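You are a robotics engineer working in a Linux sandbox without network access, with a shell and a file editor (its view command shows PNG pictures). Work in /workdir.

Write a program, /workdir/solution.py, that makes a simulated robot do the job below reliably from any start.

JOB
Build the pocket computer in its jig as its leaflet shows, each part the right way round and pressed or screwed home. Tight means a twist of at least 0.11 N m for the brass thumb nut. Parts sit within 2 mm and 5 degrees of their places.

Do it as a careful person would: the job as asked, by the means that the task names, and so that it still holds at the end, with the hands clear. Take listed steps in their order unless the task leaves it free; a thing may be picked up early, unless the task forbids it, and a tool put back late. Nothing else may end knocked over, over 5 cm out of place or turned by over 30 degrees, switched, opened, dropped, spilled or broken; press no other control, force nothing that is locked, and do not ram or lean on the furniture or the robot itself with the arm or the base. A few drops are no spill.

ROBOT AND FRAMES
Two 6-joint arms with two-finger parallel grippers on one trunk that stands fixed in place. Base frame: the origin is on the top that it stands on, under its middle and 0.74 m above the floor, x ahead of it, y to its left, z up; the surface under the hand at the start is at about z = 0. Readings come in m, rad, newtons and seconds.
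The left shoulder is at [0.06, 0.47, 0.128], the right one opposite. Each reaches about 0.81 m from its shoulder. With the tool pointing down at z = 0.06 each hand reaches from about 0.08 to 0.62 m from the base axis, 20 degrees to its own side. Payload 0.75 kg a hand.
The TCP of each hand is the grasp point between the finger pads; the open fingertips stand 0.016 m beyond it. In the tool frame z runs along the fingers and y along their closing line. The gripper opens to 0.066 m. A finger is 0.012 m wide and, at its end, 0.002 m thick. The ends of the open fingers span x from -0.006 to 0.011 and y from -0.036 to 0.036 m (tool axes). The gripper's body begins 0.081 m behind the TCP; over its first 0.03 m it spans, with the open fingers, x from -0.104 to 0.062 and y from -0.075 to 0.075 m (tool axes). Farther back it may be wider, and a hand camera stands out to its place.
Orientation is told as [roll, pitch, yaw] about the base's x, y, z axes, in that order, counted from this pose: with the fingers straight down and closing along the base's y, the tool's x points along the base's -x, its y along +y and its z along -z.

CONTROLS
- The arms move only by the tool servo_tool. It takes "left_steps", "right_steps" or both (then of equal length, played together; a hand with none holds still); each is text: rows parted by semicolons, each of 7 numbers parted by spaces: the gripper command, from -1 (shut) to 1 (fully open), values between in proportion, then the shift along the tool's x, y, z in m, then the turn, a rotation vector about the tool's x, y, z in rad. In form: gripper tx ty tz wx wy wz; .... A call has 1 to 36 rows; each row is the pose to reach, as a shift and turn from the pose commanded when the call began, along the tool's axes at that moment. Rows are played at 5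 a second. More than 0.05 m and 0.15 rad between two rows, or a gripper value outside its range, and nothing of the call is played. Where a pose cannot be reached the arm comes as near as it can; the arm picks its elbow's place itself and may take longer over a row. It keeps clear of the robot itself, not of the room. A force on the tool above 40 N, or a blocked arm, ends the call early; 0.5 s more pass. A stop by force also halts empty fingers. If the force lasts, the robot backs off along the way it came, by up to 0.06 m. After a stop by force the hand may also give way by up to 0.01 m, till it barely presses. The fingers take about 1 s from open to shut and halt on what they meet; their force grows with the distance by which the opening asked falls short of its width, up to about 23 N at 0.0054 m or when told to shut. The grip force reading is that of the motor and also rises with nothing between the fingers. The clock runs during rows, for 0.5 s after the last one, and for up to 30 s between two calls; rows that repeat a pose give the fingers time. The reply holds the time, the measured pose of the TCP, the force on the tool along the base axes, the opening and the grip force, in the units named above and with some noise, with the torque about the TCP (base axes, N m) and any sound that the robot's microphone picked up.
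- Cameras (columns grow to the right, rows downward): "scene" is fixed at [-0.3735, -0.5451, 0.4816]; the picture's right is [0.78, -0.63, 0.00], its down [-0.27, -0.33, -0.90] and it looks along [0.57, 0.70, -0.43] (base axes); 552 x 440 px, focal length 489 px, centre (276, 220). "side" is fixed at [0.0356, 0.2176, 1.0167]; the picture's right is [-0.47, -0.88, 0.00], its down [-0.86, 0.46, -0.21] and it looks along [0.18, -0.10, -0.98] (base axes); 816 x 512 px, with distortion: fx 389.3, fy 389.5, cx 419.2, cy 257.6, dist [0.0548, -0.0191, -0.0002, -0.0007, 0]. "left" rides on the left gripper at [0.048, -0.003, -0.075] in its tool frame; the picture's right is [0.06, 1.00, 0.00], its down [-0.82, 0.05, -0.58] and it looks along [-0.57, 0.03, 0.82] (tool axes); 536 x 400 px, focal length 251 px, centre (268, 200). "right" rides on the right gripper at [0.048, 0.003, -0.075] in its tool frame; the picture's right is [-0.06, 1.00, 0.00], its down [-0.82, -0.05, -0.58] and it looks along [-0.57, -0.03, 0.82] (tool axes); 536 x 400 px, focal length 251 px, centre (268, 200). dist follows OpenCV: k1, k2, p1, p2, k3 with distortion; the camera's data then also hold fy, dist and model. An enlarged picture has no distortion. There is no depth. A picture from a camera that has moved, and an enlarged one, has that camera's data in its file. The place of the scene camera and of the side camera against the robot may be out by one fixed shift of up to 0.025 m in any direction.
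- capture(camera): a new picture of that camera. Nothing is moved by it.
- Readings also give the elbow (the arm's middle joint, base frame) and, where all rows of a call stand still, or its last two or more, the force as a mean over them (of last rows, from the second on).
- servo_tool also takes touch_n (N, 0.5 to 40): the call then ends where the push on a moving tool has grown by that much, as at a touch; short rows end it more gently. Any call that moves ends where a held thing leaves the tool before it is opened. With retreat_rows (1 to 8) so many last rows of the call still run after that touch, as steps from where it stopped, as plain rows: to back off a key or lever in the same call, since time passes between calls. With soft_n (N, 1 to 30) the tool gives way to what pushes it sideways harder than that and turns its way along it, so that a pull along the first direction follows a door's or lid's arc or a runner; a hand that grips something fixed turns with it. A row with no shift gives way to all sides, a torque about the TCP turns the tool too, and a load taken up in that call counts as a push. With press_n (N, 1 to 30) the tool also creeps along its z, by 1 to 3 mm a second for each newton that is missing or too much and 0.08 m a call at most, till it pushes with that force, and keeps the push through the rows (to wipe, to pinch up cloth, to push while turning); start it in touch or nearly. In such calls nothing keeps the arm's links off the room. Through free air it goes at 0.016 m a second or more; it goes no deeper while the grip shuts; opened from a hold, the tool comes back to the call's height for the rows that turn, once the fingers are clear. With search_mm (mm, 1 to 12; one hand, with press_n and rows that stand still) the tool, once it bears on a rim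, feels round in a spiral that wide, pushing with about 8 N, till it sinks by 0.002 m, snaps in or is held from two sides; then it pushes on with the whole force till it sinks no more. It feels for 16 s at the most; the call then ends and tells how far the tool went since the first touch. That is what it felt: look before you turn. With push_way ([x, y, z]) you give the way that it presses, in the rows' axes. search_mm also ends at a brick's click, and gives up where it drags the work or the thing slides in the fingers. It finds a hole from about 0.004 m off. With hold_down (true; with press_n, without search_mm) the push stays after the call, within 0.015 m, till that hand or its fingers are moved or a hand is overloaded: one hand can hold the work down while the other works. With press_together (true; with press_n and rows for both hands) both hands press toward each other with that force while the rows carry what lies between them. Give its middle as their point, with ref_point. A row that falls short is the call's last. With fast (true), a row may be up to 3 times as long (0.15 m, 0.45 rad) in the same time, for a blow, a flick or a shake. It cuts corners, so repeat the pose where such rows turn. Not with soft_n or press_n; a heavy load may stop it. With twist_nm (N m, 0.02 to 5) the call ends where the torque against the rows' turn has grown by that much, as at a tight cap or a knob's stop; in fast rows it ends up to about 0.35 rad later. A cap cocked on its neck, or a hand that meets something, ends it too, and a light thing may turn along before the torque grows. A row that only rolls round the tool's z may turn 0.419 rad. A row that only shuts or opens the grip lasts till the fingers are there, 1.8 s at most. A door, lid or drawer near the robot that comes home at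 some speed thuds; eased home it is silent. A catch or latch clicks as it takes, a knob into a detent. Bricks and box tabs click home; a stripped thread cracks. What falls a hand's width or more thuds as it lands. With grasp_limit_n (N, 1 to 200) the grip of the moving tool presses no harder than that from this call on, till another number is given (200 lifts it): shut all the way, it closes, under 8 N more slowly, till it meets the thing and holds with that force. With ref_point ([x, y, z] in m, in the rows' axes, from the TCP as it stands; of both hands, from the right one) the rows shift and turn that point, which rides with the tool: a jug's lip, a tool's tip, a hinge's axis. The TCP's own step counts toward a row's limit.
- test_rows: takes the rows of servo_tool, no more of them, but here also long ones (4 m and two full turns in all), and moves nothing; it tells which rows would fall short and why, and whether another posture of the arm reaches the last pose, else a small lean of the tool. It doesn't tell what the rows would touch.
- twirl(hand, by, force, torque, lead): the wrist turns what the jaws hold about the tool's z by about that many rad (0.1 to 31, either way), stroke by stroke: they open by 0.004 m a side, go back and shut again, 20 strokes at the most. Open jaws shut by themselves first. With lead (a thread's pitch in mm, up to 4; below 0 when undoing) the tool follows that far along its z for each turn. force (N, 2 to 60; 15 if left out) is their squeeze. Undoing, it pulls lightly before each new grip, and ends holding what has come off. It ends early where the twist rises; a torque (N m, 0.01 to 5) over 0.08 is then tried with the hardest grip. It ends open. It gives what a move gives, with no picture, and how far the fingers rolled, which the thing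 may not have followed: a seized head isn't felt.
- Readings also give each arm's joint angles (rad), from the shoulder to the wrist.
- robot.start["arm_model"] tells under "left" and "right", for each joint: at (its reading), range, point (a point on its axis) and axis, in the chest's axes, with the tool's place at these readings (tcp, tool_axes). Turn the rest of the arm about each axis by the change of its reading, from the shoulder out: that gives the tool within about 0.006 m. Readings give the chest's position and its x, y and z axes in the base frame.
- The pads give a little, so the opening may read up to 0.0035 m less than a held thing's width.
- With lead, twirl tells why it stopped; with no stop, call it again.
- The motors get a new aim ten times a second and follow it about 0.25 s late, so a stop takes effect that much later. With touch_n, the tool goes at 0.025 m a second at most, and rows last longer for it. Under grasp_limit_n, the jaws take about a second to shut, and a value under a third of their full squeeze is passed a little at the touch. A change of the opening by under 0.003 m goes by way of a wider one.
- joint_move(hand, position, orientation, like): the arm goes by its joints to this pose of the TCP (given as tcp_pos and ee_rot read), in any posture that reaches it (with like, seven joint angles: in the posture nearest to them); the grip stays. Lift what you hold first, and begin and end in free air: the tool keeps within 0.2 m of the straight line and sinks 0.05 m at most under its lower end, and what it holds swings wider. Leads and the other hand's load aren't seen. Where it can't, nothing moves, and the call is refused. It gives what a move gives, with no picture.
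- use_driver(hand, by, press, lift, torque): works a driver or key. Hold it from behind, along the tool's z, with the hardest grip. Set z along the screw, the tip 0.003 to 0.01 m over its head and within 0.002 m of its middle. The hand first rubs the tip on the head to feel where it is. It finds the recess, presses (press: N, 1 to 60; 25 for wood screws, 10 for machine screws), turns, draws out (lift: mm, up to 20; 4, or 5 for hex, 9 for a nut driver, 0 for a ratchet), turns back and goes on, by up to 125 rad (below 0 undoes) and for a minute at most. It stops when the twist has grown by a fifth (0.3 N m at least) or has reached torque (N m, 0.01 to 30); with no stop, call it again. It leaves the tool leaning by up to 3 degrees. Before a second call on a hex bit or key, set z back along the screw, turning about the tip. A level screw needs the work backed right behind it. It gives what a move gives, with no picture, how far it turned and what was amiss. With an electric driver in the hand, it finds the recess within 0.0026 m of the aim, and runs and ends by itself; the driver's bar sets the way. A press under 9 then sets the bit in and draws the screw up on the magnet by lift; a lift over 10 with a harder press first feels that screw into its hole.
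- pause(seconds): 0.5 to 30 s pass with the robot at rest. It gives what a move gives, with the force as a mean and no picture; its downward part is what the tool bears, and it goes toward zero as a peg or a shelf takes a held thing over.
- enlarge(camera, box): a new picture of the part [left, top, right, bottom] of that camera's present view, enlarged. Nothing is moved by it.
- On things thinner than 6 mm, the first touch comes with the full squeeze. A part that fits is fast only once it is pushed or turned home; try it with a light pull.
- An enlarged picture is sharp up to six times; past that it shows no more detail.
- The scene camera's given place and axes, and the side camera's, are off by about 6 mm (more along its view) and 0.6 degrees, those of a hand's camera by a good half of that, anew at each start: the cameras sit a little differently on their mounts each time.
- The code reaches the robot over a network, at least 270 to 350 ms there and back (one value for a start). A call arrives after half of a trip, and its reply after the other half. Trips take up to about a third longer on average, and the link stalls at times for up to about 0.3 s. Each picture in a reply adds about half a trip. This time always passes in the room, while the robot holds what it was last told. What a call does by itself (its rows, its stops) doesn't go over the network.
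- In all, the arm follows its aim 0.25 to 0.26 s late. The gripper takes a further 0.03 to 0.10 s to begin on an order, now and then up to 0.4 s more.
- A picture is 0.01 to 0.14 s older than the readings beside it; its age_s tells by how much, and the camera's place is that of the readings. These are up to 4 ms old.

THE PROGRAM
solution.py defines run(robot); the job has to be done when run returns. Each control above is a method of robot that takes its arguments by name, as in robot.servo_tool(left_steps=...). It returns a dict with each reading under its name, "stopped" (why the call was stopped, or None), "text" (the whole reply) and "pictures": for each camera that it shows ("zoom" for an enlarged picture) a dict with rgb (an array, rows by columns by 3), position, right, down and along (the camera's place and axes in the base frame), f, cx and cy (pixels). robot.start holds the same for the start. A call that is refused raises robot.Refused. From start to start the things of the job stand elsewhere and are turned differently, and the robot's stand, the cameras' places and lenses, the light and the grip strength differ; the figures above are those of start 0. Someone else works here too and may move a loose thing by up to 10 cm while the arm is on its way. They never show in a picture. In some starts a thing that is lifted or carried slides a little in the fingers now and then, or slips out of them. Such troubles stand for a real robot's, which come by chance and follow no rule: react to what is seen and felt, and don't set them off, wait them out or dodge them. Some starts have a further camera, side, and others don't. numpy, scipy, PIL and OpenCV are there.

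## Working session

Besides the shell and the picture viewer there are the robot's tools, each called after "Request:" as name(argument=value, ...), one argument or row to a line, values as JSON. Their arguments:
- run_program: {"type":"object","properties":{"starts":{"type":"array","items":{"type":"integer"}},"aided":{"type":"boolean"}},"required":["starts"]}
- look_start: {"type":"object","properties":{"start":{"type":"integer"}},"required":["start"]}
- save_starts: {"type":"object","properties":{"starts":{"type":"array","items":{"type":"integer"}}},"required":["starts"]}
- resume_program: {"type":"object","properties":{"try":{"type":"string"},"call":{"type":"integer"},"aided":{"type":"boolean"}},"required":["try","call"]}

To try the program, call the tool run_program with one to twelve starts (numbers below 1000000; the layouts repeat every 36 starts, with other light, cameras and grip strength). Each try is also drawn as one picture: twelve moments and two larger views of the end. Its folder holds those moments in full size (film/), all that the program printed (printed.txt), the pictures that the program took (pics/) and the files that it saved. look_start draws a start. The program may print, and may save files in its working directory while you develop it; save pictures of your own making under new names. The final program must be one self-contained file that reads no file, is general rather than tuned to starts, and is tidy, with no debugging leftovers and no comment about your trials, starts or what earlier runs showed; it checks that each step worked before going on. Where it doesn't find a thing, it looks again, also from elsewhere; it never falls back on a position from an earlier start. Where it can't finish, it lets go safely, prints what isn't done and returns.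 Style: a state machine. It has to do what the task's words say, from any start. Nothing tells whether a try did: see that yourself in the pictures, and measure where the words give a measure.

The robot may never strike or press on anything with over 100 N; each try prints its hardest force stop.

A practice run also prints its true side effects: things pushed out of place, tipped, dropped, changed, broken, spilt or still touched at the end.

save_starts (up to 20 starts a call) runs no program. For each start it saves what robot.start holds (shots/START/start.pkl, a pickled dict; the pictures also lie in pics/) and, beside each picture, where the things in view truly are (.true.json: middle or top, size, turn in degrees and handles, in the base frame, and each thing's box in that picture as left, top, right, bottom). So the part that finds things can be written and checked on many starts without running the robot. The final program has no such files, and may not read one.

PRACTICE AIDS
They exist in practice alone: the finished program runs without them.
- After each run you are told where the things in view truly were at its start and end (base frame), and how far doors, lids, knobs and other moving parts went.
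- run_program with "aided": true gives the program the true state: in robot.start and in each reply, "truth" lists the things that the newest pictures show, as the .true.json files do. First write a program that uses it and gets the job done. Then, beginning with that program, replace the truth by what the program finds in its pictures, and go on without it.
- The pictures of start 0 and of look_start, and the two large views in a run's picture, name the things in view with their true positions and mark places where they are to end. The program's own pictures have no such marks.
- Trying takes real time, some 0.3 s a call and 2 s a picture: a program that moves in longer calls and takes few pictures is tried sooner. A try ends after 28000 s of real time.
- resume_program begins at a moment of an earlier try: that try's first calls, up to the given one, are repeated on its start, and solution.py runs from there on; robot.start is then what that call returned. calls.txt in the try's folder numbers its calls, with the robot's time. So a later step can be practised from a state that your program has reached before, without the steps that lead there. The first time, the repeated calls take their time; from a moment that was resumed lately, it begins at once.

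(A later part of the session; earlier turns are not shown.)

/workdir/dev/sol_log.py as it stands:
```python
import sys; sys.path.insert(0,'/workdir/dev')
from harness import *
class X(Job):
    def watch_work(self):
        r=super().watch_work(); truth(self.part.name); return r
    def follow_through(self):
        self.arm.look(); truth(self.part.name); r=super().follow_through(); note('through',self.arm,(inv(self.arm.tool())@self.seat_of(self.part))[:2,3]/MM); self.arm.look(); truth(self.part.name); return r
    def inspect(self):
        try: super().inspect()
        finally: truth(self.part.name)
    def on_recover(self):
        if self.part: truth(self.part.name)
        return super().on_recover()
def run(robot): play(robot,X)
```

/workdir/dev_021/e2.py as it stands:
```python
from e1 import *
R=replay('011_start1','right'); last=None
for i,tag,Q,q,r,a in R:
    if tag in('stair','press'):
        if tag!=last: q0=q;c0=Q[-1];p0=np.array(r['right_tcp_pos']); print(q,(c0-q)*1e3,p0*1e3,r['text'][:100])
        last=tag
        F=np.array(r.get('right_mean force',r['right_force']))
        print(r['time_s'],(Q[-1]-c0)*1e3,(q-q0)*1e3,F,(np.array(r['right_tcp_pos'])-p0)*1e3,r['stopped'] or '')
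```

```bash
cd /workdir; cat dev/job.py dev/parts.py dev/arm.py
```

```text
from enum import Enum, auto

from handling import *

# ---------------------------------------------------------------------------- the job

SETBACKS_ALLOWED = 7        # for each part


class State(Enum):
    CALIBRATE = auto()
    SURVEY = auto()
    NEXT_PART = auto()
    FIND = auto()
    PLAN = auto()
    TAKE = auto()
    RELAY = auto()
    INSERT = auto()
    SCREW = auto()
    PRESS = auto()
    INSPECT = auto()
    RECOVER = auto()
    GIVE_UP = auto()
    FINISH = auto()
    DONE = auto()


class Job(Handler):
    """The state machine. Each state is a method that gives the next state or raises a Setback."""

    def __init__(self, robot):
        super().__init__(robot)
        self.views, self.surveys, self.setbacks, self.trouble = [], 0, 0, None

    def run(self, state=State.CALIBRATE):
        while state is not State.DONE:
            note("STATE", state, self.part and self.part.name)
            try:
                state = getattr(self, "on_" + state.name.lower())()
            except Setback as setback:
                note("SETBACK", setback)
                self.setbacks, self.trouble = self.setbacks + 1, self.trouble if state is State.GIVE_UP else setback
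                if state is State.FINISH:
                    state = State.DONE
                elif state is State.GIVE_UP:
                    state = State.FINISH
                else:
                    state = State.RECOVER if self.setbacks <= SETBACKS_ALLOWED else State.GIVE_UP
        missing = [part.name for part in self.parts if part.built_in is None]
        print(f"Not done: {', '.join(missing)} ({self.trouble})." if missing else "All parts are built in.")
        for doubt in self.doubts:
            print(f"Not sure: {doubt}.")

    def on_calibrate(self):
        for arm in self.arms:
            self.arm = arm
            self.learn_arm(arm)
            self.views += self.survey(arm)
        self.find_leaflet(self.views)
        self.jig_surveyed = self.jig.place
        self.take_stock()
        return State.NEXT_PART

    def on_survey(self):
        self.surveys += 1
        self.views = [view for arm in self.arms for view in self.survey(arm, self.surveys)]
        self.take_stock()
        if self.part.place is None:
            raise Setback(f"the {self.part.name} was not found")
        return State.PLAN

    def take_stock(self):
        """Finds all loose parts in the survey's pictures, the large ones first."""
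        loose = [part for part in self.parts if part.built_in is None]
        for part in loose:
            part.place = None
        for part in sorted(loose, key=lambda part: -part.pattern.radius):
            self.discover(part, self.views)

    def on_next_part(self):
        self.part, self.setbacks = next((part for part in self.parts if part.built_in is None), None), 0
        if self.part is None:
            return State.FINISH
        for arm in self.arms:
            arm.catches = 0
        return State.SURVEY if self.part.place is None else State.PLAN

    def on_find(self):
        """Looks for the part round where it was last known, from two heights."""
        part, last = self.part, self.part.place
        if last is None:
            return State.SURVEY
        part.place = None
        arms = sorted(self.arms, key=lambda arm: norm(last[:2, 3] - arm.chain.points[0, :2]))
        for arm, distance, yaw in ((arms[0], 0.22, 0), (arms[0], 0.33, 0), (arms[1], 0.26, 60 * DEG)):
            self.arm = arm
            view = self.look_at(arm, last[:3, 3] * (1, 1, 0), distance, yaw)
            if view is None:
                continue
            fallen_first = norm(last[:2, 3] - self.jig.place[:2, 3]) < 0.12
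            searches = [lambda: self.discover(part, [view]), lambda: self.discover_fallen(part, view, last)]
            if any(search() for search in (searches[::-1] if fallen_first else searches)):
                return State.PLAN
        part.not_at.append(last[:2, 3])
        return State.SURVEY

    def on_plan(self):
        self.jig.place = self.jig_surveyed
        self.move = self.plan(self.part, self.views)
        if self.move.relay:
            self.arm = self.move.arm
            view = self.look_at(self.arm, self.move.target[:3, 3], 0.3)
            self.move = self.plan(self.part, self.views if view is None else [view])
        self.arm = self.move.arm
        note("plan", self.arm.hand, self.move.hold.tilt, self.move.cost, self.move.relay, self.move.source[:3, 3] / MM, self.move.target[:3, 3] / MM)
        if not self.move.relay:
            self.rehearse()
            if self.on_stud(self.part):
                return State.SCREW
        return State.TAKE

    def on_take(self):
        self.approach()
        self.grip()
        return State.RELAY if self.move.relay else State.INSERT

    def on_relay(self):
        self.set_down(self.move.target)
        self.setbacks += 0.5
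        return State.PLAN if self.setbacks <= SETBACKS_ALLOWED else State.GIVE_UP

    def on_insert(self):
        self.insert()
        self.let_go()
        return State.PLAN if self.part.fastening == THREAD else State.PRESS

    def on_screw(self):
        self.screw()
        return State.PRESS

    def on_press(self):
        """Presses on the part if its catch has not shut, and on the parts in reach if one was heard to open."""
        part = self.part
        if part.fastening == SNAP and not self.arm.clicked and not self.press_home(part):
            raise Setback(f"the catch of the {part.name} does not shut")
        placed = [other for other in self.built() + [part] if other.presses]
        suspects = sorted((other for other in placed if not any(lid.covers(other) for lid in placed)),
                          key=lambda other: (norm(other.seat[:2, 3] - part.seat[:2, 3]), other.seat[2, 3]))
        for suspect in suspects + suspects[:1]:
            if self.open_catches() > 0:
                self.press_home(suspect)
        if self.open_catches() > 0:
            self.doubts.append(f"a catch was heard to open while the {part.name} went in, and not to shut again")
        return State.INSPECT

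    def on_inspect(self):
        self.inspect()
        return State.NEXT_PART

    def on_recover(self):
        if isinstance(self.trouble, Blocked) and self.move is not None:
            self.move.hold.cost += 2
        self.empty_hand()
        if self.jig_surveyed is None:
            return State.CALIBRATE
        self.jig.place = self.jig_surveyed
        return State.FIND

    def empty_hand(self):
        """Puts down what the hand still holds, and takes the hand out of the work."""
        arm = self.arm
        arm.order(arm.robot.pause, seconds=0.5)
        if self.in_hand is not None and self.holding() and not arm.clicked and not self.entered(self.held_place()):
            spots = self.free_spots(self.part, self.views, arm, arm)
            spot = next((spot for _, spot in spots if self.take_cost(arm, self.part, self.move.hold, spot) < 1), None)
            if spot is not None:
                self.set_down(spot)
                return
            self.lower(arm.tool() @ flat_pose(0, 0, arm.tip()[2]))
        if self.in_hand is not None:
            self.part.place, self.in_hand = self.held_place(), None
        arm.set_opening(arm.opening + 0.007)
        self.withdraw()

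    def on_give_up(self):
        self.empty_hand()
        return State.FINISH

    def on_finish(self):
        for arm in self.arms:
            if arm.tool()[1, 3] * arm.side < 0.34:
                self.park(arm)
        return State.DONE


def run(robot):
    Job(robot).run()
from bench import *

# ---------------------------------------------------------------------------- the parts and their seats

LOOSE, SNAP, THREAD = "loose", "snap", "thread"
ANY_WAY = 15 * DEG
TILTS = (0, 10, -10, 20, -20, 30, -30)


class Hold:
    """A way to hold a part: the tool's pose in the part's frame, and the width between the fingers."""

    def __init__(self, height, yaw, width, tilt, shift=0):
        rotation = turn((0, tilt * DEG, 0)) @ TOOL_DOWN
        self.tool = (flat_pose(shift * MM, 0, (height + 5 * math.sin(abs(tilt) * DEG)) * MM, yaw * DEG)
                     @ pose(rotation, -rotation @ FINGERTIP))
        self.width, self.tilt, self.cost = width * MM, tilt, (tilt / 12) ** 2
        self.opening = min(self.width + 0.010, OPEN)
        self.grounded = height == 0


class Part(Thing):
    """A part of the computer. Lengths are in mm.

    It rests on `base`, at the place `seat` in the jig. It is still free at the height `rim` above its seat, has
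    found its way in below the height `entry`, and comes down `aside` to pass what stands next to the seat.
    Each grip, and the place to press on it, is the height of the fingertips, the yaw of the tool and the width
    between the fingers. Spare grips, which have a shift along the part as well, only serve to move it on the
    bench. A catch takes less than `force`. A landmark helps to place other parts once it is in."""

    def __init__(self, name, shape, base, seat, fastening=LOOSE, rim=0.0, entry=0.0, aside=0.0, grips=(), spares=(),
                 press=None, force=0, period=2 * math.pi, repeat=0.0, landmark=True):
        super().__init__(name, shape, period)
        self.base, self.seat, self.fastening = base, flat_pose(*np.array(seat) * MM), fastening
        self.rim, self.entry, self.aside, self.repeat = rim * MM, entry * MM, aside * MM, repeat * MM
        self.force, self.landmark, self.small = force, landmark, self.pattern.radius < 0.022
        self.holds = [Hold(height, yaw + flip, width, tilt) for height, yaw, width in grips
                      for flip in (0, 180) for tilt in TILTS]
        self.spares = [Hold(height, yaw + flip, width, tilt, side * shift) for height, yaw, width, shift in spares
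                       for side in (SIDES if shift else (0,)) for flip in (0, 180) for tilt in TILTS]
        self.presses = [Hold(press[0], press[1] + flip, press[2], 0) for flip in (0, 180) if press]
        self.spin = 5 if period == ANY_WAY else None        # the turn that cannot be seen, as an index into a step
        self.play = spread((5, 5, 3), (0.7, 0.7, 4))        # how far it may be from where it was seen from afar
        self.built_in, self.doubt, self.not_at = None, None, []

    def narrowed(self, doubt):
        """A covariance without the turn that cannot be seen on a round part."""
        doubt = doubt.copy()
        if self.spin is not None:
            doubt[self.spin], doubt[:, self.spin], doubt[self.spin, self.spin] = 0, 0, 1e-10
        return doubt

    def turns(self):
        """The turns that leave the part as it is."""
        return [flat_pose(0, 0, 0, yaw) for yaw in np.arange(0, 6.28, self.period)]

    def home(self):
        """Its seat in the jig, as its base really lies."""
        return self.base.built_in @ inv(self.base.seat) @ self.seat

    def covers(self, other):
        """Whether this part, in its seat, hides all of another one."""
        corners = apply(inv(self.seat) @ other.seat, other.shape.corners)
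        return (other.seat[2, 3] < self.seat[2, 3] and (corners[:, :2] > self.shape.low[:2]).all()
                and (corners[:, :2] < self.shape.high[:2]).all())

    def rests_on(self, other):
        return self is other or (self.base is not None and self.base.rests_on(other))


def kit():
    """The back shell, and after it the parts in the leaflet's order."""
    shell = Part("back shell", shell_shape(), None, (0, 0, 0))
    shell.built_in = shell.seat
    board = Part("main board", board_shape(), shell, (0, 30, 12.9), LOOSE, 7.5, 2,
                 grips=[(0, 0, 50)], spares=[(0, 0, 50, 28)])
    processor = Part("processor module", processor_shape(), board, (-28, 27, 14.9), SNAP, 3, 5,
                     grips=[(1.5, 90, 44)], press=(4.8, 90, 35), force=10,
                     spares=[(1.5, 0, 30, 0), (1.5, 0, 30, 12), (0, 56, 52, 0), (0, -56, 52, 0)])
    sink = Part("copper heat sink", sink_shape(), board, (-28, 27, 21), SNAP, 3.5, 5,
                grips=[(1.5, 0, 28), (1.5, 90, 28)], press=(10, 0, 11), force=10, period=90 * DEG, landmark=False)
    speaker = Part("round speaker", speaker_shape(), board, (30, 27, 14.9), LOOSE, 4, 1.8,
                   grips=[(6, 90, 28)], period=ANY_WAY, landmark=False)
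    cells = [Part("lithium cell", cell_shape(), shell, (x, -33, 11.4), SNAP, 15, 10.5,
                  grips=[(3.5, 0, 18)], spares=[(3.5, 90, 49.5, 0), (3.5, 0, 18, 14)], press=(18, 90, 24), force=18,
                  landmark=False) for x in (-28, 28)]
    for cell in cells:
        cell.spin, cell.play = 3, spread((5, 5, 4), (0, 8, 5))
    frame = Part("middle frame", frame_shape(), shell, (0, 0, 8.9), LOOSE, 15, 1.8,
                 grips=[(17, 0, 16)], spares=[(17, 0, 16, 25)])
    nuts = [Part("brass thumb nut", nut_shape(), shell, (x, 0, 31.9), THREAD, 9.5, 6.8,
                 grips=[(0, 0, 15)], period=ANY_WAY, landmark=False) for x in STUDS]
    screen = Part("screen unit", screen_shape(), frame, (0, 36, 27.9), SNAP, 4.5, 6, 3,
                  grips=[(7, 0, 56)], spares=[(4, 0, 56, 25)], press=(11, 0, 50), force=28)
    keyboard = Part("keyboard unit", keyboard_shape(), frame, (0, -36, 27.9), SNAP, 4.5, 6, -3,
                    grips=[(7.3, 0, 56)], spares=[(4, 0, 56, 25)], press=(11, 0, 50), force=28, repeat=11)
    return [shell, board, processor, sink, speaker, *cells, frame, *nuts, screen, keyboard]
from models import *
from vision import *

def note(*words): pass  # dev

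# ---------------------------------------------------------------------------- arms

JOINTS = [0, 1, 3, 4, 5, 6]
ELBOW = 2               # its angle is small when the arm is stretched, and the hand is then unsteady
OPEN = 0.066
FINGERTIP = np.array([3.7, 0.0, 16.0]) * MM
STIFFNESS = np.array([43, 265, 227, 10, 37, 10.4])      # of the joints, in N m per rad


class Setback(Exception):
    """A step did not go as planned."""


class Blocked(Setback):
    """An arm could not get where it was sent."""


def nearest_rotation(matrix):
    left, _, right = np.linalg.svd(matrix)
    return left @ right


def camera_pose(picture):
    return pose(nearest_rotation(np.c_[picture["right"], picture["down"], picture["along"]]), picture["position"])


def reported_pose(reply, hand):
    rotation = Rotation.from_euler("xyz", reply[hand + "_ee_rot"]).as_matrix()
    return pose(rotation @ TOOL_DOWN, reply[hand + "_tcp_pos"])


class Chain:
    """The kinematics of one arm, as its motors tell them."""

    def __init__(self, model, chest):
        self.rest, self.limits = np.array(model["at"])[JOINTS], np.array(model["range"])[JOINTS]
        self.points = np.array(model["point"])[JOINTS] + chest
        self.axes = np.array(model["axis"])[JOINTS]
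        self.axes /= norm(self.axes, axis=1, keepdims=True)
        self.tool = pose(nearest_rotation(np.transpose(model["tool_axes"])), np.array(model["tcp"]) + chest)

    def forward(self, angles):
        """The tool's pose, and a point and the axis of each joint."""
        rotation, shift, points, axes = np.eye(3), np.zeros(3), [], []
        for point, axis, change in zip(self.points, self.axes, angles - self.rest):
            points.append(rotation @ point + shift)
            axes.append(rotation @ axis)
            rotation = rotation @ turn(axis * change)
            shift = points[-1] - rotation @ point
        return pose(rotation, shift) @ self.tool, np.array(points), np.array(axes)

    def solve(self, target, seed=None):
        """The joint angles for a pose, with the elbow up; None if it is out of reach."""
        if seed is None:
            wrist = apply(target @ inv(self.tool), self.points[4]) - self.points[0]
            wrist_at_rest = self.points[4] - self.points[0]
            swing = wrap(math.atan2(wrist[1], wrist[0]) - math.atan2(wrist_at_rest[1], wrist_at_rest[0]))
            roll = wrap(yaw_of(target) - yaw_of(self.tool) - swing)
            seed = self.rest + np.r_[swing * np.sign(self.axes[0, 2]), 0, 0, 0, 0, roll * np.sign(self.axes[5, 2])]
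        angles = np.array(seed, float)
        for _ in range(20):
            tool, points, axes = self.forward(angles)
            miss = np.r_[target[:3, 3] - tool[:3, 3], turn_vector(target[:3, :3] @ tool[:3, :3].T)]
            if abs(miss).max() < 1e-6:
                return np.r_[angles[:5], wrap(angles[5])]
            jacobian = np.c_[np.cross(axes, tool[:3, 3] - points), axes].T
            change = np.linalg.solve(jacobian.T @ jacobian + 1e-7 * np.eye(6), jacobian.T @ miss)
            angles += change * min(1.0, 0.5 / abs(change).max())
        return None


class Arm:
    """One arm with its camera. Poses are true ones in the base frame; postures are joint readings."""

    def __init__(self, robot, hand):
        self.robot, self.hand, self.side = robot, hand, 1 if hand == "left" else -1
        start = robot.start
        self.chain = Chain(start["arm_model"][hand], np.round(start["chest position"], 3))
        self.given_mount = inv(reported_pose(start, hand)) @ camera_pose(start["pictures"][hand])
        self.errors = np.zeros(15)      # of the joints' zeros (6), the camera's mount (6) and the arm's foot (3)
        self.slack = np.array([[0, 0, 0, 0, 0, 0], [3.5, 11.5, 9, 2.5, 2, 5]]).T * 1e-3     # bias and friction
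        self.slack_covariance = np.array([np.diag([0.3 * band, 0.2 * band]) ** 2 for band in self.slack[:, 1]])
        self.grip, self.command = 1.0, None
        self.clicked, self.catches = False, 0       # whether a catch was heard to shut; how many more shut than opened
        self.clockwise = np.sign(self.chain.axes[5] @ self.chain.tool[:3, 2])
        self.read(start)

    # -- where things are

    def tool(self, posture=None):
        posture = self.posture if posture is None else posture
        return pose(None, self.errors[12:]) @ self.chain.forward(posture + self.errors[:6])[0]

    def tip(self):
        return apply(self.tool(), FINGERTIP)

    def mount(self):
        return step_pose(self.errors[6:12]) @ self.given_mount

    def solve(self, target):
        """The posture that puts the tool at a pose; None if there is no comfortable one."""
        posture = self.reach(target)
        if posture is None:
            return None
        low = np.maximum(self.chain.limits[:, 0] + 0.06, (-np.inf, -np.inf, 0.55, -1.2, 0.3, -np.inf))
        high = np.minimum(self.chain.limits[:, 1] - 0.06, (np.inf, np.inf, np.inf, 1.2, np.inf, np.inf))
        return posture if (posture > low).all() and (posture < high).all() else None

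    def reach(self, target):
        """The posture that puts the tool at a pose, comfortable or not; None if there is none."""
        angles = self.chain.solve(pose(None, -self.errors[12:]) @ target)
        return None if angles is None else angles - self.errors[:6]

    def read(self, reply):
        self.reply = reply  # dev
        self.listen(reply)
        self.opening, self.twist = reply[self.hand + "_grip_width"], reply[self.hand + "_moment"][2]
        self.locate(reported_pose(reply, self.hand), np.array(reply[self.hand + "_joint angles"])[JOINTS])

    def listen(self, reply):
        sounds = str(reply.get("heard"))
        self.clicked |= "snap" in sounds
        self.catches += sounds.count("snap") - sounds.count("pop")
        note("HEARD", sounds) if "heard" in reply else None  # dev

    def locate(self, reported, near):
        posture = self.chain.solve(reported, near)
        self.posture = near if posture is None else posture

    def look(self):
        reply = self.robot.capture(camera=self.hand)
        self.listen(reply)
        picture = reply["pictures"][self.hand]
        self.locate(camera_pose(picture) @ inv(self.given_mount), self.posture)
        view = View(picture, table_colour(picture["rgb"]))
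        view.posture, view.place = self.posture, self.tool() @ self.mount()
        view.fingers = (finger_shape(self.opening), inv(self.mount()))
        return view

    def enlarge(self, view, points):
        """Adds to a picture a close-up of points that are given in the tool's frame."""
        pixels = view.project(apply(inv(self.mount()), points))
        size = view.size * np.clip((np.ptp(pixels, axis=0) / view.size).max(), 1 / 6, 1)
        corner = np.clip((pixels.min(0) + pixels.max(0) - size) / 2, 0, view.size - size)
        reply = self.robot.enlarge(camera=self.hand, box=np.r_[corner, corner + size].astype(int).tolist())
        self.listen(reply)
        view.close_ups.append(View(reply["pictures"]["zoom"], view.white))

    # -- moving

    def bias(self, posture):
        """What the command must be ahead of the posture for the joints to rest there."""
        _, points, axes = self.chain.forward(posture)
        elbow, wrist = (points[[2, 4]] - points[1]) @ np.cross(axes[1], UP)
        return self.slack[:, 0] - np.array([0, 0.030 * (wrist + elbow), 0.032 * (wrist - elbow), 0, 0, 0])

    def order(self, control, **arguments):
        """Calls one of the robot's controls, which must run to its end."""
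        try:
            reply = control(**arguments)
        except self.robot.Refused as refusal:
            self.command = None
            raise Blocked(f"a move of the {self.hand} arm was refused: {refusal}") from refusal
        self.read(reply)
        if reply["stopped"] or "out of reach" in reply["text"]:
            self.command = None
            reason = reply["stopped"] or f"the {self.hand} arm fell short of a pose"
            raise (Setback if "left the tool" in reason else Blocked)(reason)

    def commanded(self):
        """The pose that the arm is told to hold; where that is unknown, it is given a new one in free air."""
        if self.command is None:
            if self.tip()[2] < 0.1:
                with contextlib.suppress(Blocked):
                    self.send([np.r_[UP @ self.tool()[:3, :3] * height, 0, 0, 0] for height in (0.008, 0.016, 0.016)])
            target = self.chain.forward(self.posture + self.bias(self.posture))[0]
            self.order(self.robot.joint_move, hand=self.hand, position=target[:3, 3].tolist(),
                       orientation=Rotation.from_matrix(target[:3, :3] @ TOOL_DOWN).as_euler("xyz").tolist(),
                       like=np.insert(self.posture, 2, 0).tolist())
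            self.command = target
        return self.command

    def send(self, steps, **options):
        """Plays rows that are given from the present command on."""
        rows = ";".join(" ".join(f"{value:.6f}" for value in (self.grip, *step)) for step in steps)
        self.order(self.robot.servo_tool, **{self.hand + "_steps": rows}, **options)
        if self.command is not None:
            self.command = self.command @ step_pose(steps[-1])

    def play(self, commands):
        """Plays commands that are given as joint angles, with rows in between where they lie far apart."""
        poses = [self.commanded()]
        for command in commands:
            way = pose_step(inv(poses[-1]) @ self.chain.forward(command)[0])
            count = 1 + int(max(norm(way[:3]) / 0.048, norm(way[3:]) / 0.145))
            poses += [poses[-1] @ step_pose(way * (k + 1) / count) for k in range(count)]
        for first in range(1, len(poses), 36):
            back = inv(self.command)
            self.send([pose_step(back @ each) for each in poses[first:first + 36]])

    def ask_opening(self, width):
        self.grip = float(np.clip(2 * width / OPEN - 1, -1, 1))

    def set_opening(self, width, **options):
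        self.ask_opening(width)
        self.send(np.zeros((2, 6)), **options)

    def squeeze(self, force):
        self.set_opening(0, grasp_limit_n=force)

    def glide(self, waypoints, pace=1.0):
        """Moves through postures, leading each joint by its friction, and leaves the joints free of strain."""
        self.commanded()
        corners = [self.posture] + list(waypoints)
        path = np.vstack([np.linspace(a, b, 8, endpoint=False) for a, b in zip(corners, corners[1:])] + corners[-1:])
        tools = [self.chain.forward(posture)[0] for posture in path]
        steps = np.array([pose_step(inv(a) @ b) for a, b in zip(tools, tools[1:])])
        effort = np.r_[0, np.cumsum(np.maximum(norm(steps[:, :3], axis=1) / 0.04, norm(steps[:, 3:], axis=1) / 0.13))]
        speeds = [1.0]
        while sum(speeds) * pace < effort[-1]:
            count = len(speeds) + 1
            speeds = [min(1.0, 0.4 * (k + 1), 0.2 * 2.0 ** min(count - 1 - k, 3)) for k in range(count)]
        marks = np.r_[0, np.cumsum(speeds)] / sum(speeds) * effort[-1]
        postures = np.array([np.interp(marks, effort, column) for column in path.T]).T
        commands, lean = [], np.zeros(6)
        for before, posture in zip(postures, postures[1:]):
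            lean = np.where(abs(posture - before) > 1e-5, np.sign(posture - before), lean)
            commands.append(posture + self.bias(posture) + lean * self.slack[:, 1])
        self.play(commands + [commands[-1]] * 2 + [postures[-1] + self.bias(postures[-1])])
        self.learn(postures[-1] - self.posture, lean, abs(postures[-1] - postures[0]))

    def push(self, posture, force):
        """Bears down with a force from a posture. Where the work gives way, the shoulder alone follows it."""
        tool, points, axes = self.chain.forward(posture + self.errors[:6])
        torque = -force * np.cross(axes, apply(tool, FINGERTIP) - points)[:, 2]
        lean = np.sign(posture - self.posture) * (abs(posture - self.posture) > 1e-3)
        lean[1] = np.sign(force)
        self.play([posture + self.bias(posture) + lean * self.slack[:, 1] + torque / STIFFNESS] * 3)

    def relax(self):
        self.push(self.posture, 0)

    def swivel(self, change, pivot=0.0, **options):
        """Turns the tool clockwise about its z or, slowly, about a line that lies `pivot` along its x."""
        count = 1 + int(abs(change) / (0.145 if pivot else 0.35))
        turns = [change * min(row / count, 1) for row in range(1, count + 3)]
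        self.send([(pivot * (1 - math.cos(by)), -pivot * math.sin(by), 0, 0, 0, by) for by in turns], **options)

    def roll(self, angle):
        """Turns the wrist alone, to an angle that counts clockwise from the middle of its range."""
        self.swivel(angle - self.clockwise * self.chain.solve(self.commanded(), self.posture)[5])

    def learn(self, shortfall, lean, travel):
        """Updates each moved joint's bias and friction from how far it fell short."""
        for joint in np.flatnonzero(lean):
            covariance, band = self.slack_covariance[joint], self.slack[joint, 1]
            covariance += np.diag([(0.04 + min(travel[joint], 0.25)) * band, 0.02 * band]) ** 2
            effect = np.array([1.0, lean[joint]])
            noise = (2.5e-3 + min(0.02 * travel[joint], 3e-3)) ** 2
            gain = covariance @ effect / (effect @ covariance @ effect + noise)
            self.slack[joint] += gain * np.clip(shortfall[joint], -0.01, 0.01)
            self.slack[joint, 1] = max(self.slack[joint, 1], 1e-3)
            covariance -= np.outer(gain, effect @ covariance)

    def trim(self, target, tilt=0.6 * DEG):
        """A posture that brings the fingertips to a pose, sparing waist and elbow if a slight tilt will do."""
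        tool, points, axes = self.chain.forward(self.posture + self.errors[:6])
        tip = apply(tool, FINGERTIP)
        miss = np.r_[apply(target, FINGERTIP) - tip - self.errors[12:], turn_vector(target[:3, :3] @ tool[:3, :3].T)]
        jacobian = np.c_[np.cross(axes, tip - points), axes].T
        weight = np.array([1, 1, 1, 0.01, 0.01, 0.05])
        for free in ([1, 3, 4, 5], [0, 1, 3, 4, 5], [1, 2, 3, 4, 5], [0, 1, 2, 3, 4, 5]):
            change = np.zeros(6)
            change[free] = np.linalg.lstsq(jacobian[:, free] * weight[:, None], miss * weight, rcond=None)[0]
            if norm((miss - jacobian @ change)[3:5]) < tilt:
                break
        return self.posture + change * (abs(change) * norm(jacobian[:3], axis=0) + 0.06 * abs(change) > 0.08 * MM)
```

```bash
cd /workdir; cp dev/sol_log.py solution.py; cat dev/harness.py dev/e2.py dev/e4.py dev/n1.py show.sh; ls runs | tail -20
```

```text
"""dev only: logging, overlays, checkpoints"""
import copy,sys,os,pickle,time,glob,traceback
from base import Log
from job import *
from tools import draw,save
np.set_printoptions(precision=2,suppress=True,linewidth=200)
class H:
    out=None; robot=None; B=None; n=0; pics=True; ck=(State.PLAN,State.INSERT,State.SCREW,State.RECOVER)
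def fmt(w):
    if isinstance(w,Arm):
        r=w.reply; return f"F{np.array(r.get(w.hand+'_mean force',r[w.hand+'_force'])).round(0)} Mz {r[w.hand+'_moment'][2]} w{w.opening/MM:.1f}"
    if isinstance(w,Fit): return f"[{getattr(w,'score',0):.2f} s{w.support:.2f} n{w.count} l{getattr(w,'like',0):.2f} v{getattr(w,'shown',0):.2f} f{getattr(w,'facing',0):.1f}]"
    if isinstance(w,(float,np.floating)): return f'{w:.2f}'
    return str(w)
def note(*words):
    words=list(words); tag=''
    if len(words)>2 and isinstance(words[-2],View):
        what=words.pop(); view=words.pop()
        if H.pics:
            if isinstance(what,Part): f=[w for w in words if isinstance(w,Fit)][-1]; what=(what.shape,f.place,H.B.scenery(view,what))
            H.n+=1; tag=f' o{H.n:03d}'; os.makedirs('ov',exist_ok=True)
            cv2.imwrite(f'ov/{H.n:03d}.jpg',draw(view,[what[:2]],2,what[2])[:,:,::-1],[1,88])
    if words[0]=='STATE' and words[1] in H.ck: checkpoint(words[1])
    print(f'#{len(H.robot.log)-1+H.base}',*map(fmt,words),tag,file=H.out,flush=True)
def say(arm,tag=''):
    r=arm.reply; h=arm.hand
    note(tag,'F',np.array(r.get(h+'_mean force',r[h+'_force'])),'M',np.array(r[h+'_moment']),'w',arm.opening/MM,'|',r['stopped'],'|',extra(r))
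def extra(r):
    return ' / '.join(l for l in r['text'].split('\n') if l and not l.startswith(('left_','right_','time_s','chest')))
def truth(name=None):
    for c in H.robot.log[::-1]:
        T=c[2].get('truth')
        if T: break
    else: return
    if isinstance(T,dict): T=T.get('things',T)
    note('truth',[(t['name'][-8:],t["centre"],t["foot_top_z"],t["yaw"],t['tilt']) for t in T if t['name']==name])
def checkpoint(state):
    B=H.B; views=B.views
    for a in B.arms: a.robot=None
    os.makedirs('ck',exist_ok=True); n=len(H.robot.log)-1+H.base
    if views and getattr(H,'saved',None) is not views:
        H.saved=views; H.vfile=os.path.abspath(f'ck/views{n}.pkl'); 
        small=[]
        for v in views:
            w=copy.copy(v); w.rgb=v.rgb.astype(np.float16); w.image=None; small.append(w)
        pickle.dump(small,open(H.vfile,'wb'))
    B.views=getattr(H,'vfile',None); cls=B.__class__; B.__class__=Job
    pickle.dump((n,state,B),open(f'ck/{n}.pkl','wb'))
    B.views=views; B.__class__=cls
    for a in B.arms: a.robot=H.robot
def play(robot,cls=Job,prepare=None):
    """fresh start, or the state checkpointed at the moment resumed"""
    H.robot=robot=Log(robot); H.out=open('out.txt','w'); H.base=0
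    for m in list(sys.modules.values()):
        if getattr(m,'note',None) is not None and '/workdir/dev' in (getattr(m,'__file__','') or '') and m.__name__!='harness': m.note=note
    try:
        if not os.path.exists('/workdir/resume.txt'): B,state=cls(robot),State.CALIBRATE
        else:
            H.base,state,B=pickle.load(open(open('/workdir/resume.txt').read().strip(),'rb'))
            B.__class__=cls; H.vfile=B.views; B.views=H.saved=pickle.load(open(B.views,'rb'))
            for v in B.views: v.rgb=v.rgb.astype(np.float32); v.image=v.rgb@OPPONENT.T
            for a in B.arms: a.robot=robot; a.__dict__.setdefault('clicked',False); a.__dict__.setdefault('catches',0)
            for p,q in zip([B.shell]+B.parts,kit()):
                for k,v in q.__dict__.items():
                    if k not in('place','doubt','built_in','base'): setattr(p,k,v)
            B.rebuild(); B.feet=[(foot_shape(), flat_pose(*a.chain.points[0, :2])) for a in B.arms]
            for a in B.arms:
                q=a.posture; a.read(robot.start)
                if abs(q-a.posture).max()>.03: a.command=None; note('resume mismatch',a.hand,q,a.posture)
        H.B=B
        if prepare: state=prepare(B,state) or state
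        B.run(state)
    except Exception: note(traceback.format_exc()); print('CRASH')
    finally: note('END cpu',time.process_time()); H.robot.save(); H.out.close()
from d9 import *
for n in (138,144,150):
    B=loadck('/workdir/runs/020_start32',n)
    for p,q in zip([B.shell]+B.parts,kit()):
        for k,v in q.__dict__.items():
            if k not in('place','doubt','built_in','base'): setattr(p,k,v)
    p=B.part
    o=affordable((B.takes(p,a,h,p.place)[0],a.hand,h.tilt,h.width,round(yaw_of(h.tool)/DEG)) for a in B.arms for h in p.holds+p.spares); print(o)
    m=B.plan(p,B.views); print(m.arm.hand,m.hold.tilt,m.hold.width,m.cost,m.relay,m.target[:3,3],yaw_of(m.target)/DEG)
    T=m.source@m.hold.tool; print(apply(inv(T),apply(m.source,[(22e-3*a,15e-3*b,.004) for a,b in QUADRANTS]))/MM, m.arm.solve(T), B.clearance(m.arm,m.arm.solve(T),m.hold.opening))
import pickle,sys,glob,numpy as np,re
for d in sorted(glob.glob('/workdir/runs/'+sys.argv[1])):
    L=pickle.load(open(d+'/log.pkl','rb')); ev=[]; out=open(d+'/out.txt').read()
    marks=[int(m) for m in re.findall(r'#(\d+) STATE State.SCREW',out)]
    if not marks: continue
    print('==',d.split('/')[-1]); line=''; last=None; gf=0
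    for i,c in enumerate(L):
        if i<marks[0]: continue
        a=c[1] if isinstance(c[1],dict) else {}; r=c[2]; h='left' if 'left' in str(a) else 'right'
        if i in marks: print(line); line=' '; last=None
        if c[0]=='servo_tool' and h+'_steps' in a and h+'_grip_width' in r:
            row=[float(x) for x in a[h+'_steps'].split(';')[-1].split()]
            if row[0]==-1 and abs(row[6])>.3:
                p=np.array(r[h+'_tcp_pos']); tag='H' if 'twist_nm' in a else 'f' if row[6]<.5 else 'l'
                q0=next(L[k][2][h+'_joint angles'] for k in range(i-1,0,-1) if h+'_joint angles' in L[k][2])
                line+=f" {tag}{'!' if 'torque' in (r['stopped'] or '') else 'X' if r['stopped'] else ''}{np.degrees(abs(r[h+'_joint angles'][6]-q0[6])):.0f}"+(f"/g{r[h+'_grasp_force']:.0f}/M{r[h+'_moment'][2]}" if tag!='l' else ''); last=p
        T=r.get('truth')
        if T and last is not None and c[0]=='capture':
            T=T.get('things',T) if isinstance(T,dict) else T
            n=[t for t in T if 'nut' in t['name'] and np.hypot(*(np.array(t['centre'][:2])-last[:2]))<.03]
            if n: line+=f" [{n[0]['yaw']:.0f}]"; last=None
    print(line)
import pickle,sys,numpy as np
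L=pickle.load(open(f'/workdir/runs/{sys.argv[1]}/log.pkl','rb'))
for n in range(int(sys.argv[2]),int(sys.argv[3])+1):
    c=L[n]; h='left' if 'left' in str(c[1]) else 'right'
    if c[0] in('capture','enlarge'): print(n,'cap'); continue
    r=c[2]; a=c[1]; rows=a.get(h+'_steps','').split(';')
    print(n,h[0],len(rows),rows[-1].split(' ')[0][:5],a.get('grasp_limit_n',''),'q',r.get(h+'_joint angles'),'p',np.round(np.array(r.get(h+'_tcp_pos'))*1e3,1),'w',r[h+'_grip_width'],'gf',r[h+'_grasp_force'],'F',r[h+'_force'],(r['stopped'] or '')[:60])
#!/bin/bash
# show.sh run pattern
cat /workdir/runs/$1/out.txt | tr -s ' ' | sed -E 's/(left|right) joints allow a turn[^]]*\]( \/ )?//; s/\| None \|//' | grep -E "$2" | cut -c1-${3:-220}
021_start17
021_start19
021_start20
021_start22
021_start23
021_start24
021_start25
021_start26
022_start12
023_start1
023_start10
023_start13
023_start27
023_start28
023_start3
023_start32
023_start33
023_start34
023_start35
024_start33
```

```bash
cd /workdir; cat dev/planner.py
```

```text
from seeing import *

# ---------------------------------------------------------------------------- choosing hand and hold

CARRY_HEIGHT = 0.06
RELAY_COST = 2.5


class Move:
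    """One hand's way of taking a part to its seat or, as a relay, to a spot on the bench."""

    def __init__(self, arm, hold, source, target, cost, relay=False):
        self.arm, self.hold, self.source, self.target, self.cost, self.relay = arm, hold, source, target, cost, relay


def affordable(options):
    """The options whose first item, the cost, is finite; the cheapest first."""
    return sorted((option for option in options if option[0] < math.inf), key=lambda option: option[0])


def finger_points(opening):
    """Points on the outside of both fingers, in the tool's frame."""
    return np.array([(x, side * (opening / MM / 2 + y), 16 - h) for side in SIDES for h in (0, 4, 8, 14, 20, 28, 40)
                     for x in (-1.3 - 0.35 * h, 3.7, 8.7 + 0.19 * h) for y in (0, 1.7 + 0.465 * h)]) * MM


class Planner(Lookout):

    def reach_cost(self, arm, hold, place):
        """How awkward it is for an arm to hold a part at a place and to lift it from there."""
        tool = place @ hold.tool
        posture = arm.solve(tool)
        above = None if posture is None else arm.solve(raised(tool, CARRY_HEIGHT + 0.015 - place[2, 3]))
        if above is None or max(abs(posture[5]), abs(above[5])) > 2.9:
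            return math.inf
        room = min(self.clearance(arm, each, hold.opening) for each in (posture, above))
        if room < -0.004:
            return math.inf
        return (max(0.02 - room, 0) / 0.008) ** 2 + (max(0.8 - above[ELBOW], 0) / 0.25) ** 2

    def crowd_cost(self, part, hold, place):
        """How near the open fingers come to the part's neighbours."""
        points = apply(place @ hold.tool, finger_points(hold.opening))
        gap = min(shape.distance(apply(inv(at), points), 0.005) for shape, at in self.bodies(part))
        return ((0.005 - gap) / 0.002) ** 2

    def take_cost(self, arm, part, hold, place):
        cost = self.reach_cost(arm, hold, place)
        return cost + self.crowd_cost(part, hold, place) if cost < math.inf else cost

    def seat_of(self, part):
        return self.jig.place @ part.home()

    def takes(self, part, arm, hold, place):
        """The cheapest way of taking a part that lies at a place with a hold: its cost and the part's pose."""
        return min(((self.take_cost(arm, part, hold, place @ twist), place @ twist) for twist in part.turns()),
                   key=lambda option: option[0])

    def on_stud(self, part):
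        misfit = inv(self.seat_of(part)) @ part.place
        return part.fastening == THREAD and norm(misfit[:2, 3]) < 0.007 and misfit[2, 3] > -0.01

    def plan(self, part, views):
        """The next move of a part: to its seat, or else to a free spot from which it can go there."""
        seat = self.seat_of(part)
        endings = affordable((hold.cost + self.reach_cost(arm, hold, seat), arm, hold)
                             for arm in self.arms for hold in part.holds if part.fastening != THREAD or not hold.tilt)
        if not endings:
            raise Setback(f"no hand can reach the seat of the {part.name}")
        if self.on_stud(part):
            _, arm, hold = min(endings, key=lambda option: option[0] - option[1].solve(seat @ option[2].tool)[ELBOW])
            return Move(arm, hold, seat, seat, 0.0)
        best = Move(None, None, None, None, math.inf)
        for cost, arm, hold in endings:
            if cost < best.cost:
                take, source = self.takes(part, arm, hold, part.place)
                if cost + take < best.cost:
                    best = Move(arm, hold, source, seat, cost + take)
        if best.cost > RELAY_COST + endings[0][0]:
            best = self.plan_relay(part, endings, views, best)
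        if best.arm is None:
            raise Setback(f"no hand can take the {part.name}")
        return best

    def plan_relay(self, part, endings, views, best):
        options = ((self.takes(part, arm, hold, part.place), arm, hold)
                   for arm in self.arms for hold in part.holds + part.spares)
        starts = affordable((cost + 0.3 * hold.cost + (hold in part.spares), arm, hold, source)
                            for (cost, source), arm, hold in options)[:6]
        if not starts:
            return best
        floor = RELAY_COST + starts[0][0] + endings[0][0]
        for spot_cost, spot in self.free_spots(part, views, starts[0][1], endings[0][1]):
            if floor + spot_cost > best.cost - 0.2:
                break
            first = min(((cost + self.take_cost(arm, part, hold, spot), arm, hold, source)
                         for cost, arm, hold, source in starts), key=lambda option: option[0])
            if first[0] < math.inf:
                second = min(cost + self.take_cost(arm, part, hold, spot) for cost, arm, hold in endings[:6])
                total = RELAY_COST + spot_cost + first[0] + second
                if total < best.cost:
                    best = Move(*first[1:], spot, total, relay=True)
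        return best

    def free_spots(self, part, views, giver, taker, count=150):
        """Poses on the bench where a part would lie clear of everything, those in easy reach first."""
        cell = 0.004
        x, y = np.meshgrid(*[np.arange(low, high, cell) for low, high in WORK_AREA.T])
        floor = np.dstack([x, y, np.zeros_like(x)])
        bare = np.zeros(x.shape, bool)
        for view in views:
            seen = apply(inv(view.place), floor)
            pixels = view.project(seen)
            shade = shades(sample(view.rgb, pixels))
            bare |= (view.shows(pixels) & (norm(seen, axis=2) < 1.35 * view.place[2, 3]) & (shade[..., 0] > 4.95)
                     & (norm(shade[..., 1:], axis=2) < 0.08))
        bare = bare.astype(np.uint8)
        for shape, place in self.bodies(part):
            outline = cv2.convexHull(np.rint((apply(place, shape.corners)[:, :2] - WORK_AREA[0]) / cell).astype(np.int32))
            cv2.fillConvexPoly(bare, outline, 0)
        bare[(x < 0.06) & (abs(y) < 0.15)] = 0
        room = cv2.distanceTransform(bare, cv2.DIST_L2, 5) * cell
        footprint = np.array([(a, b, 0) for a in np.linspace(part.shape.low[0], part.shape.high[0], 9)
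                              for b in np.linspace(part.shape.low[1], part.shape.high[1], 7)])
        centres = floor[::3, ::3][room[::3, ::3] > 0.015]
        stretch = np.max([norm(centres[:, :2] - arm.chain.points[0, :2], axis=1) for arm in (giver, taker)], 0)
        awkward = ((np.maximum(stretch - 0.52, 0) / 0.06) ** 2 + (np.maximum(0.15 - norm(centres, axis=1), 0) / 0.04) ** 2
                   + norm(centres - self.jig.place[:3, 3], axis=1))
        spots = []
        for yaw in np.arange(12) * 30 * DEG:
            points = centres[:, None] + apply(flat_pose(0, 0, 0, yaw), footprint)
            gap = sample(room, (points[..., :2] - WORK_AREA[0]) / cell)[..., 0].min(1)
            cost = (np.maximum(0.025 - gap, 0) / 0.012) ** 2 + awkward
            spots += [(c, flat_pose(*centre, yaw)) for c, centre in zip(cost[gap > 0.007], centres[gap > 0.007])]
        spots = affordable(spots)
        return [spots[rank] for rank in np.arange(count) ** 2 // 20 + np.arange(count) if rank < len(spots)]
```

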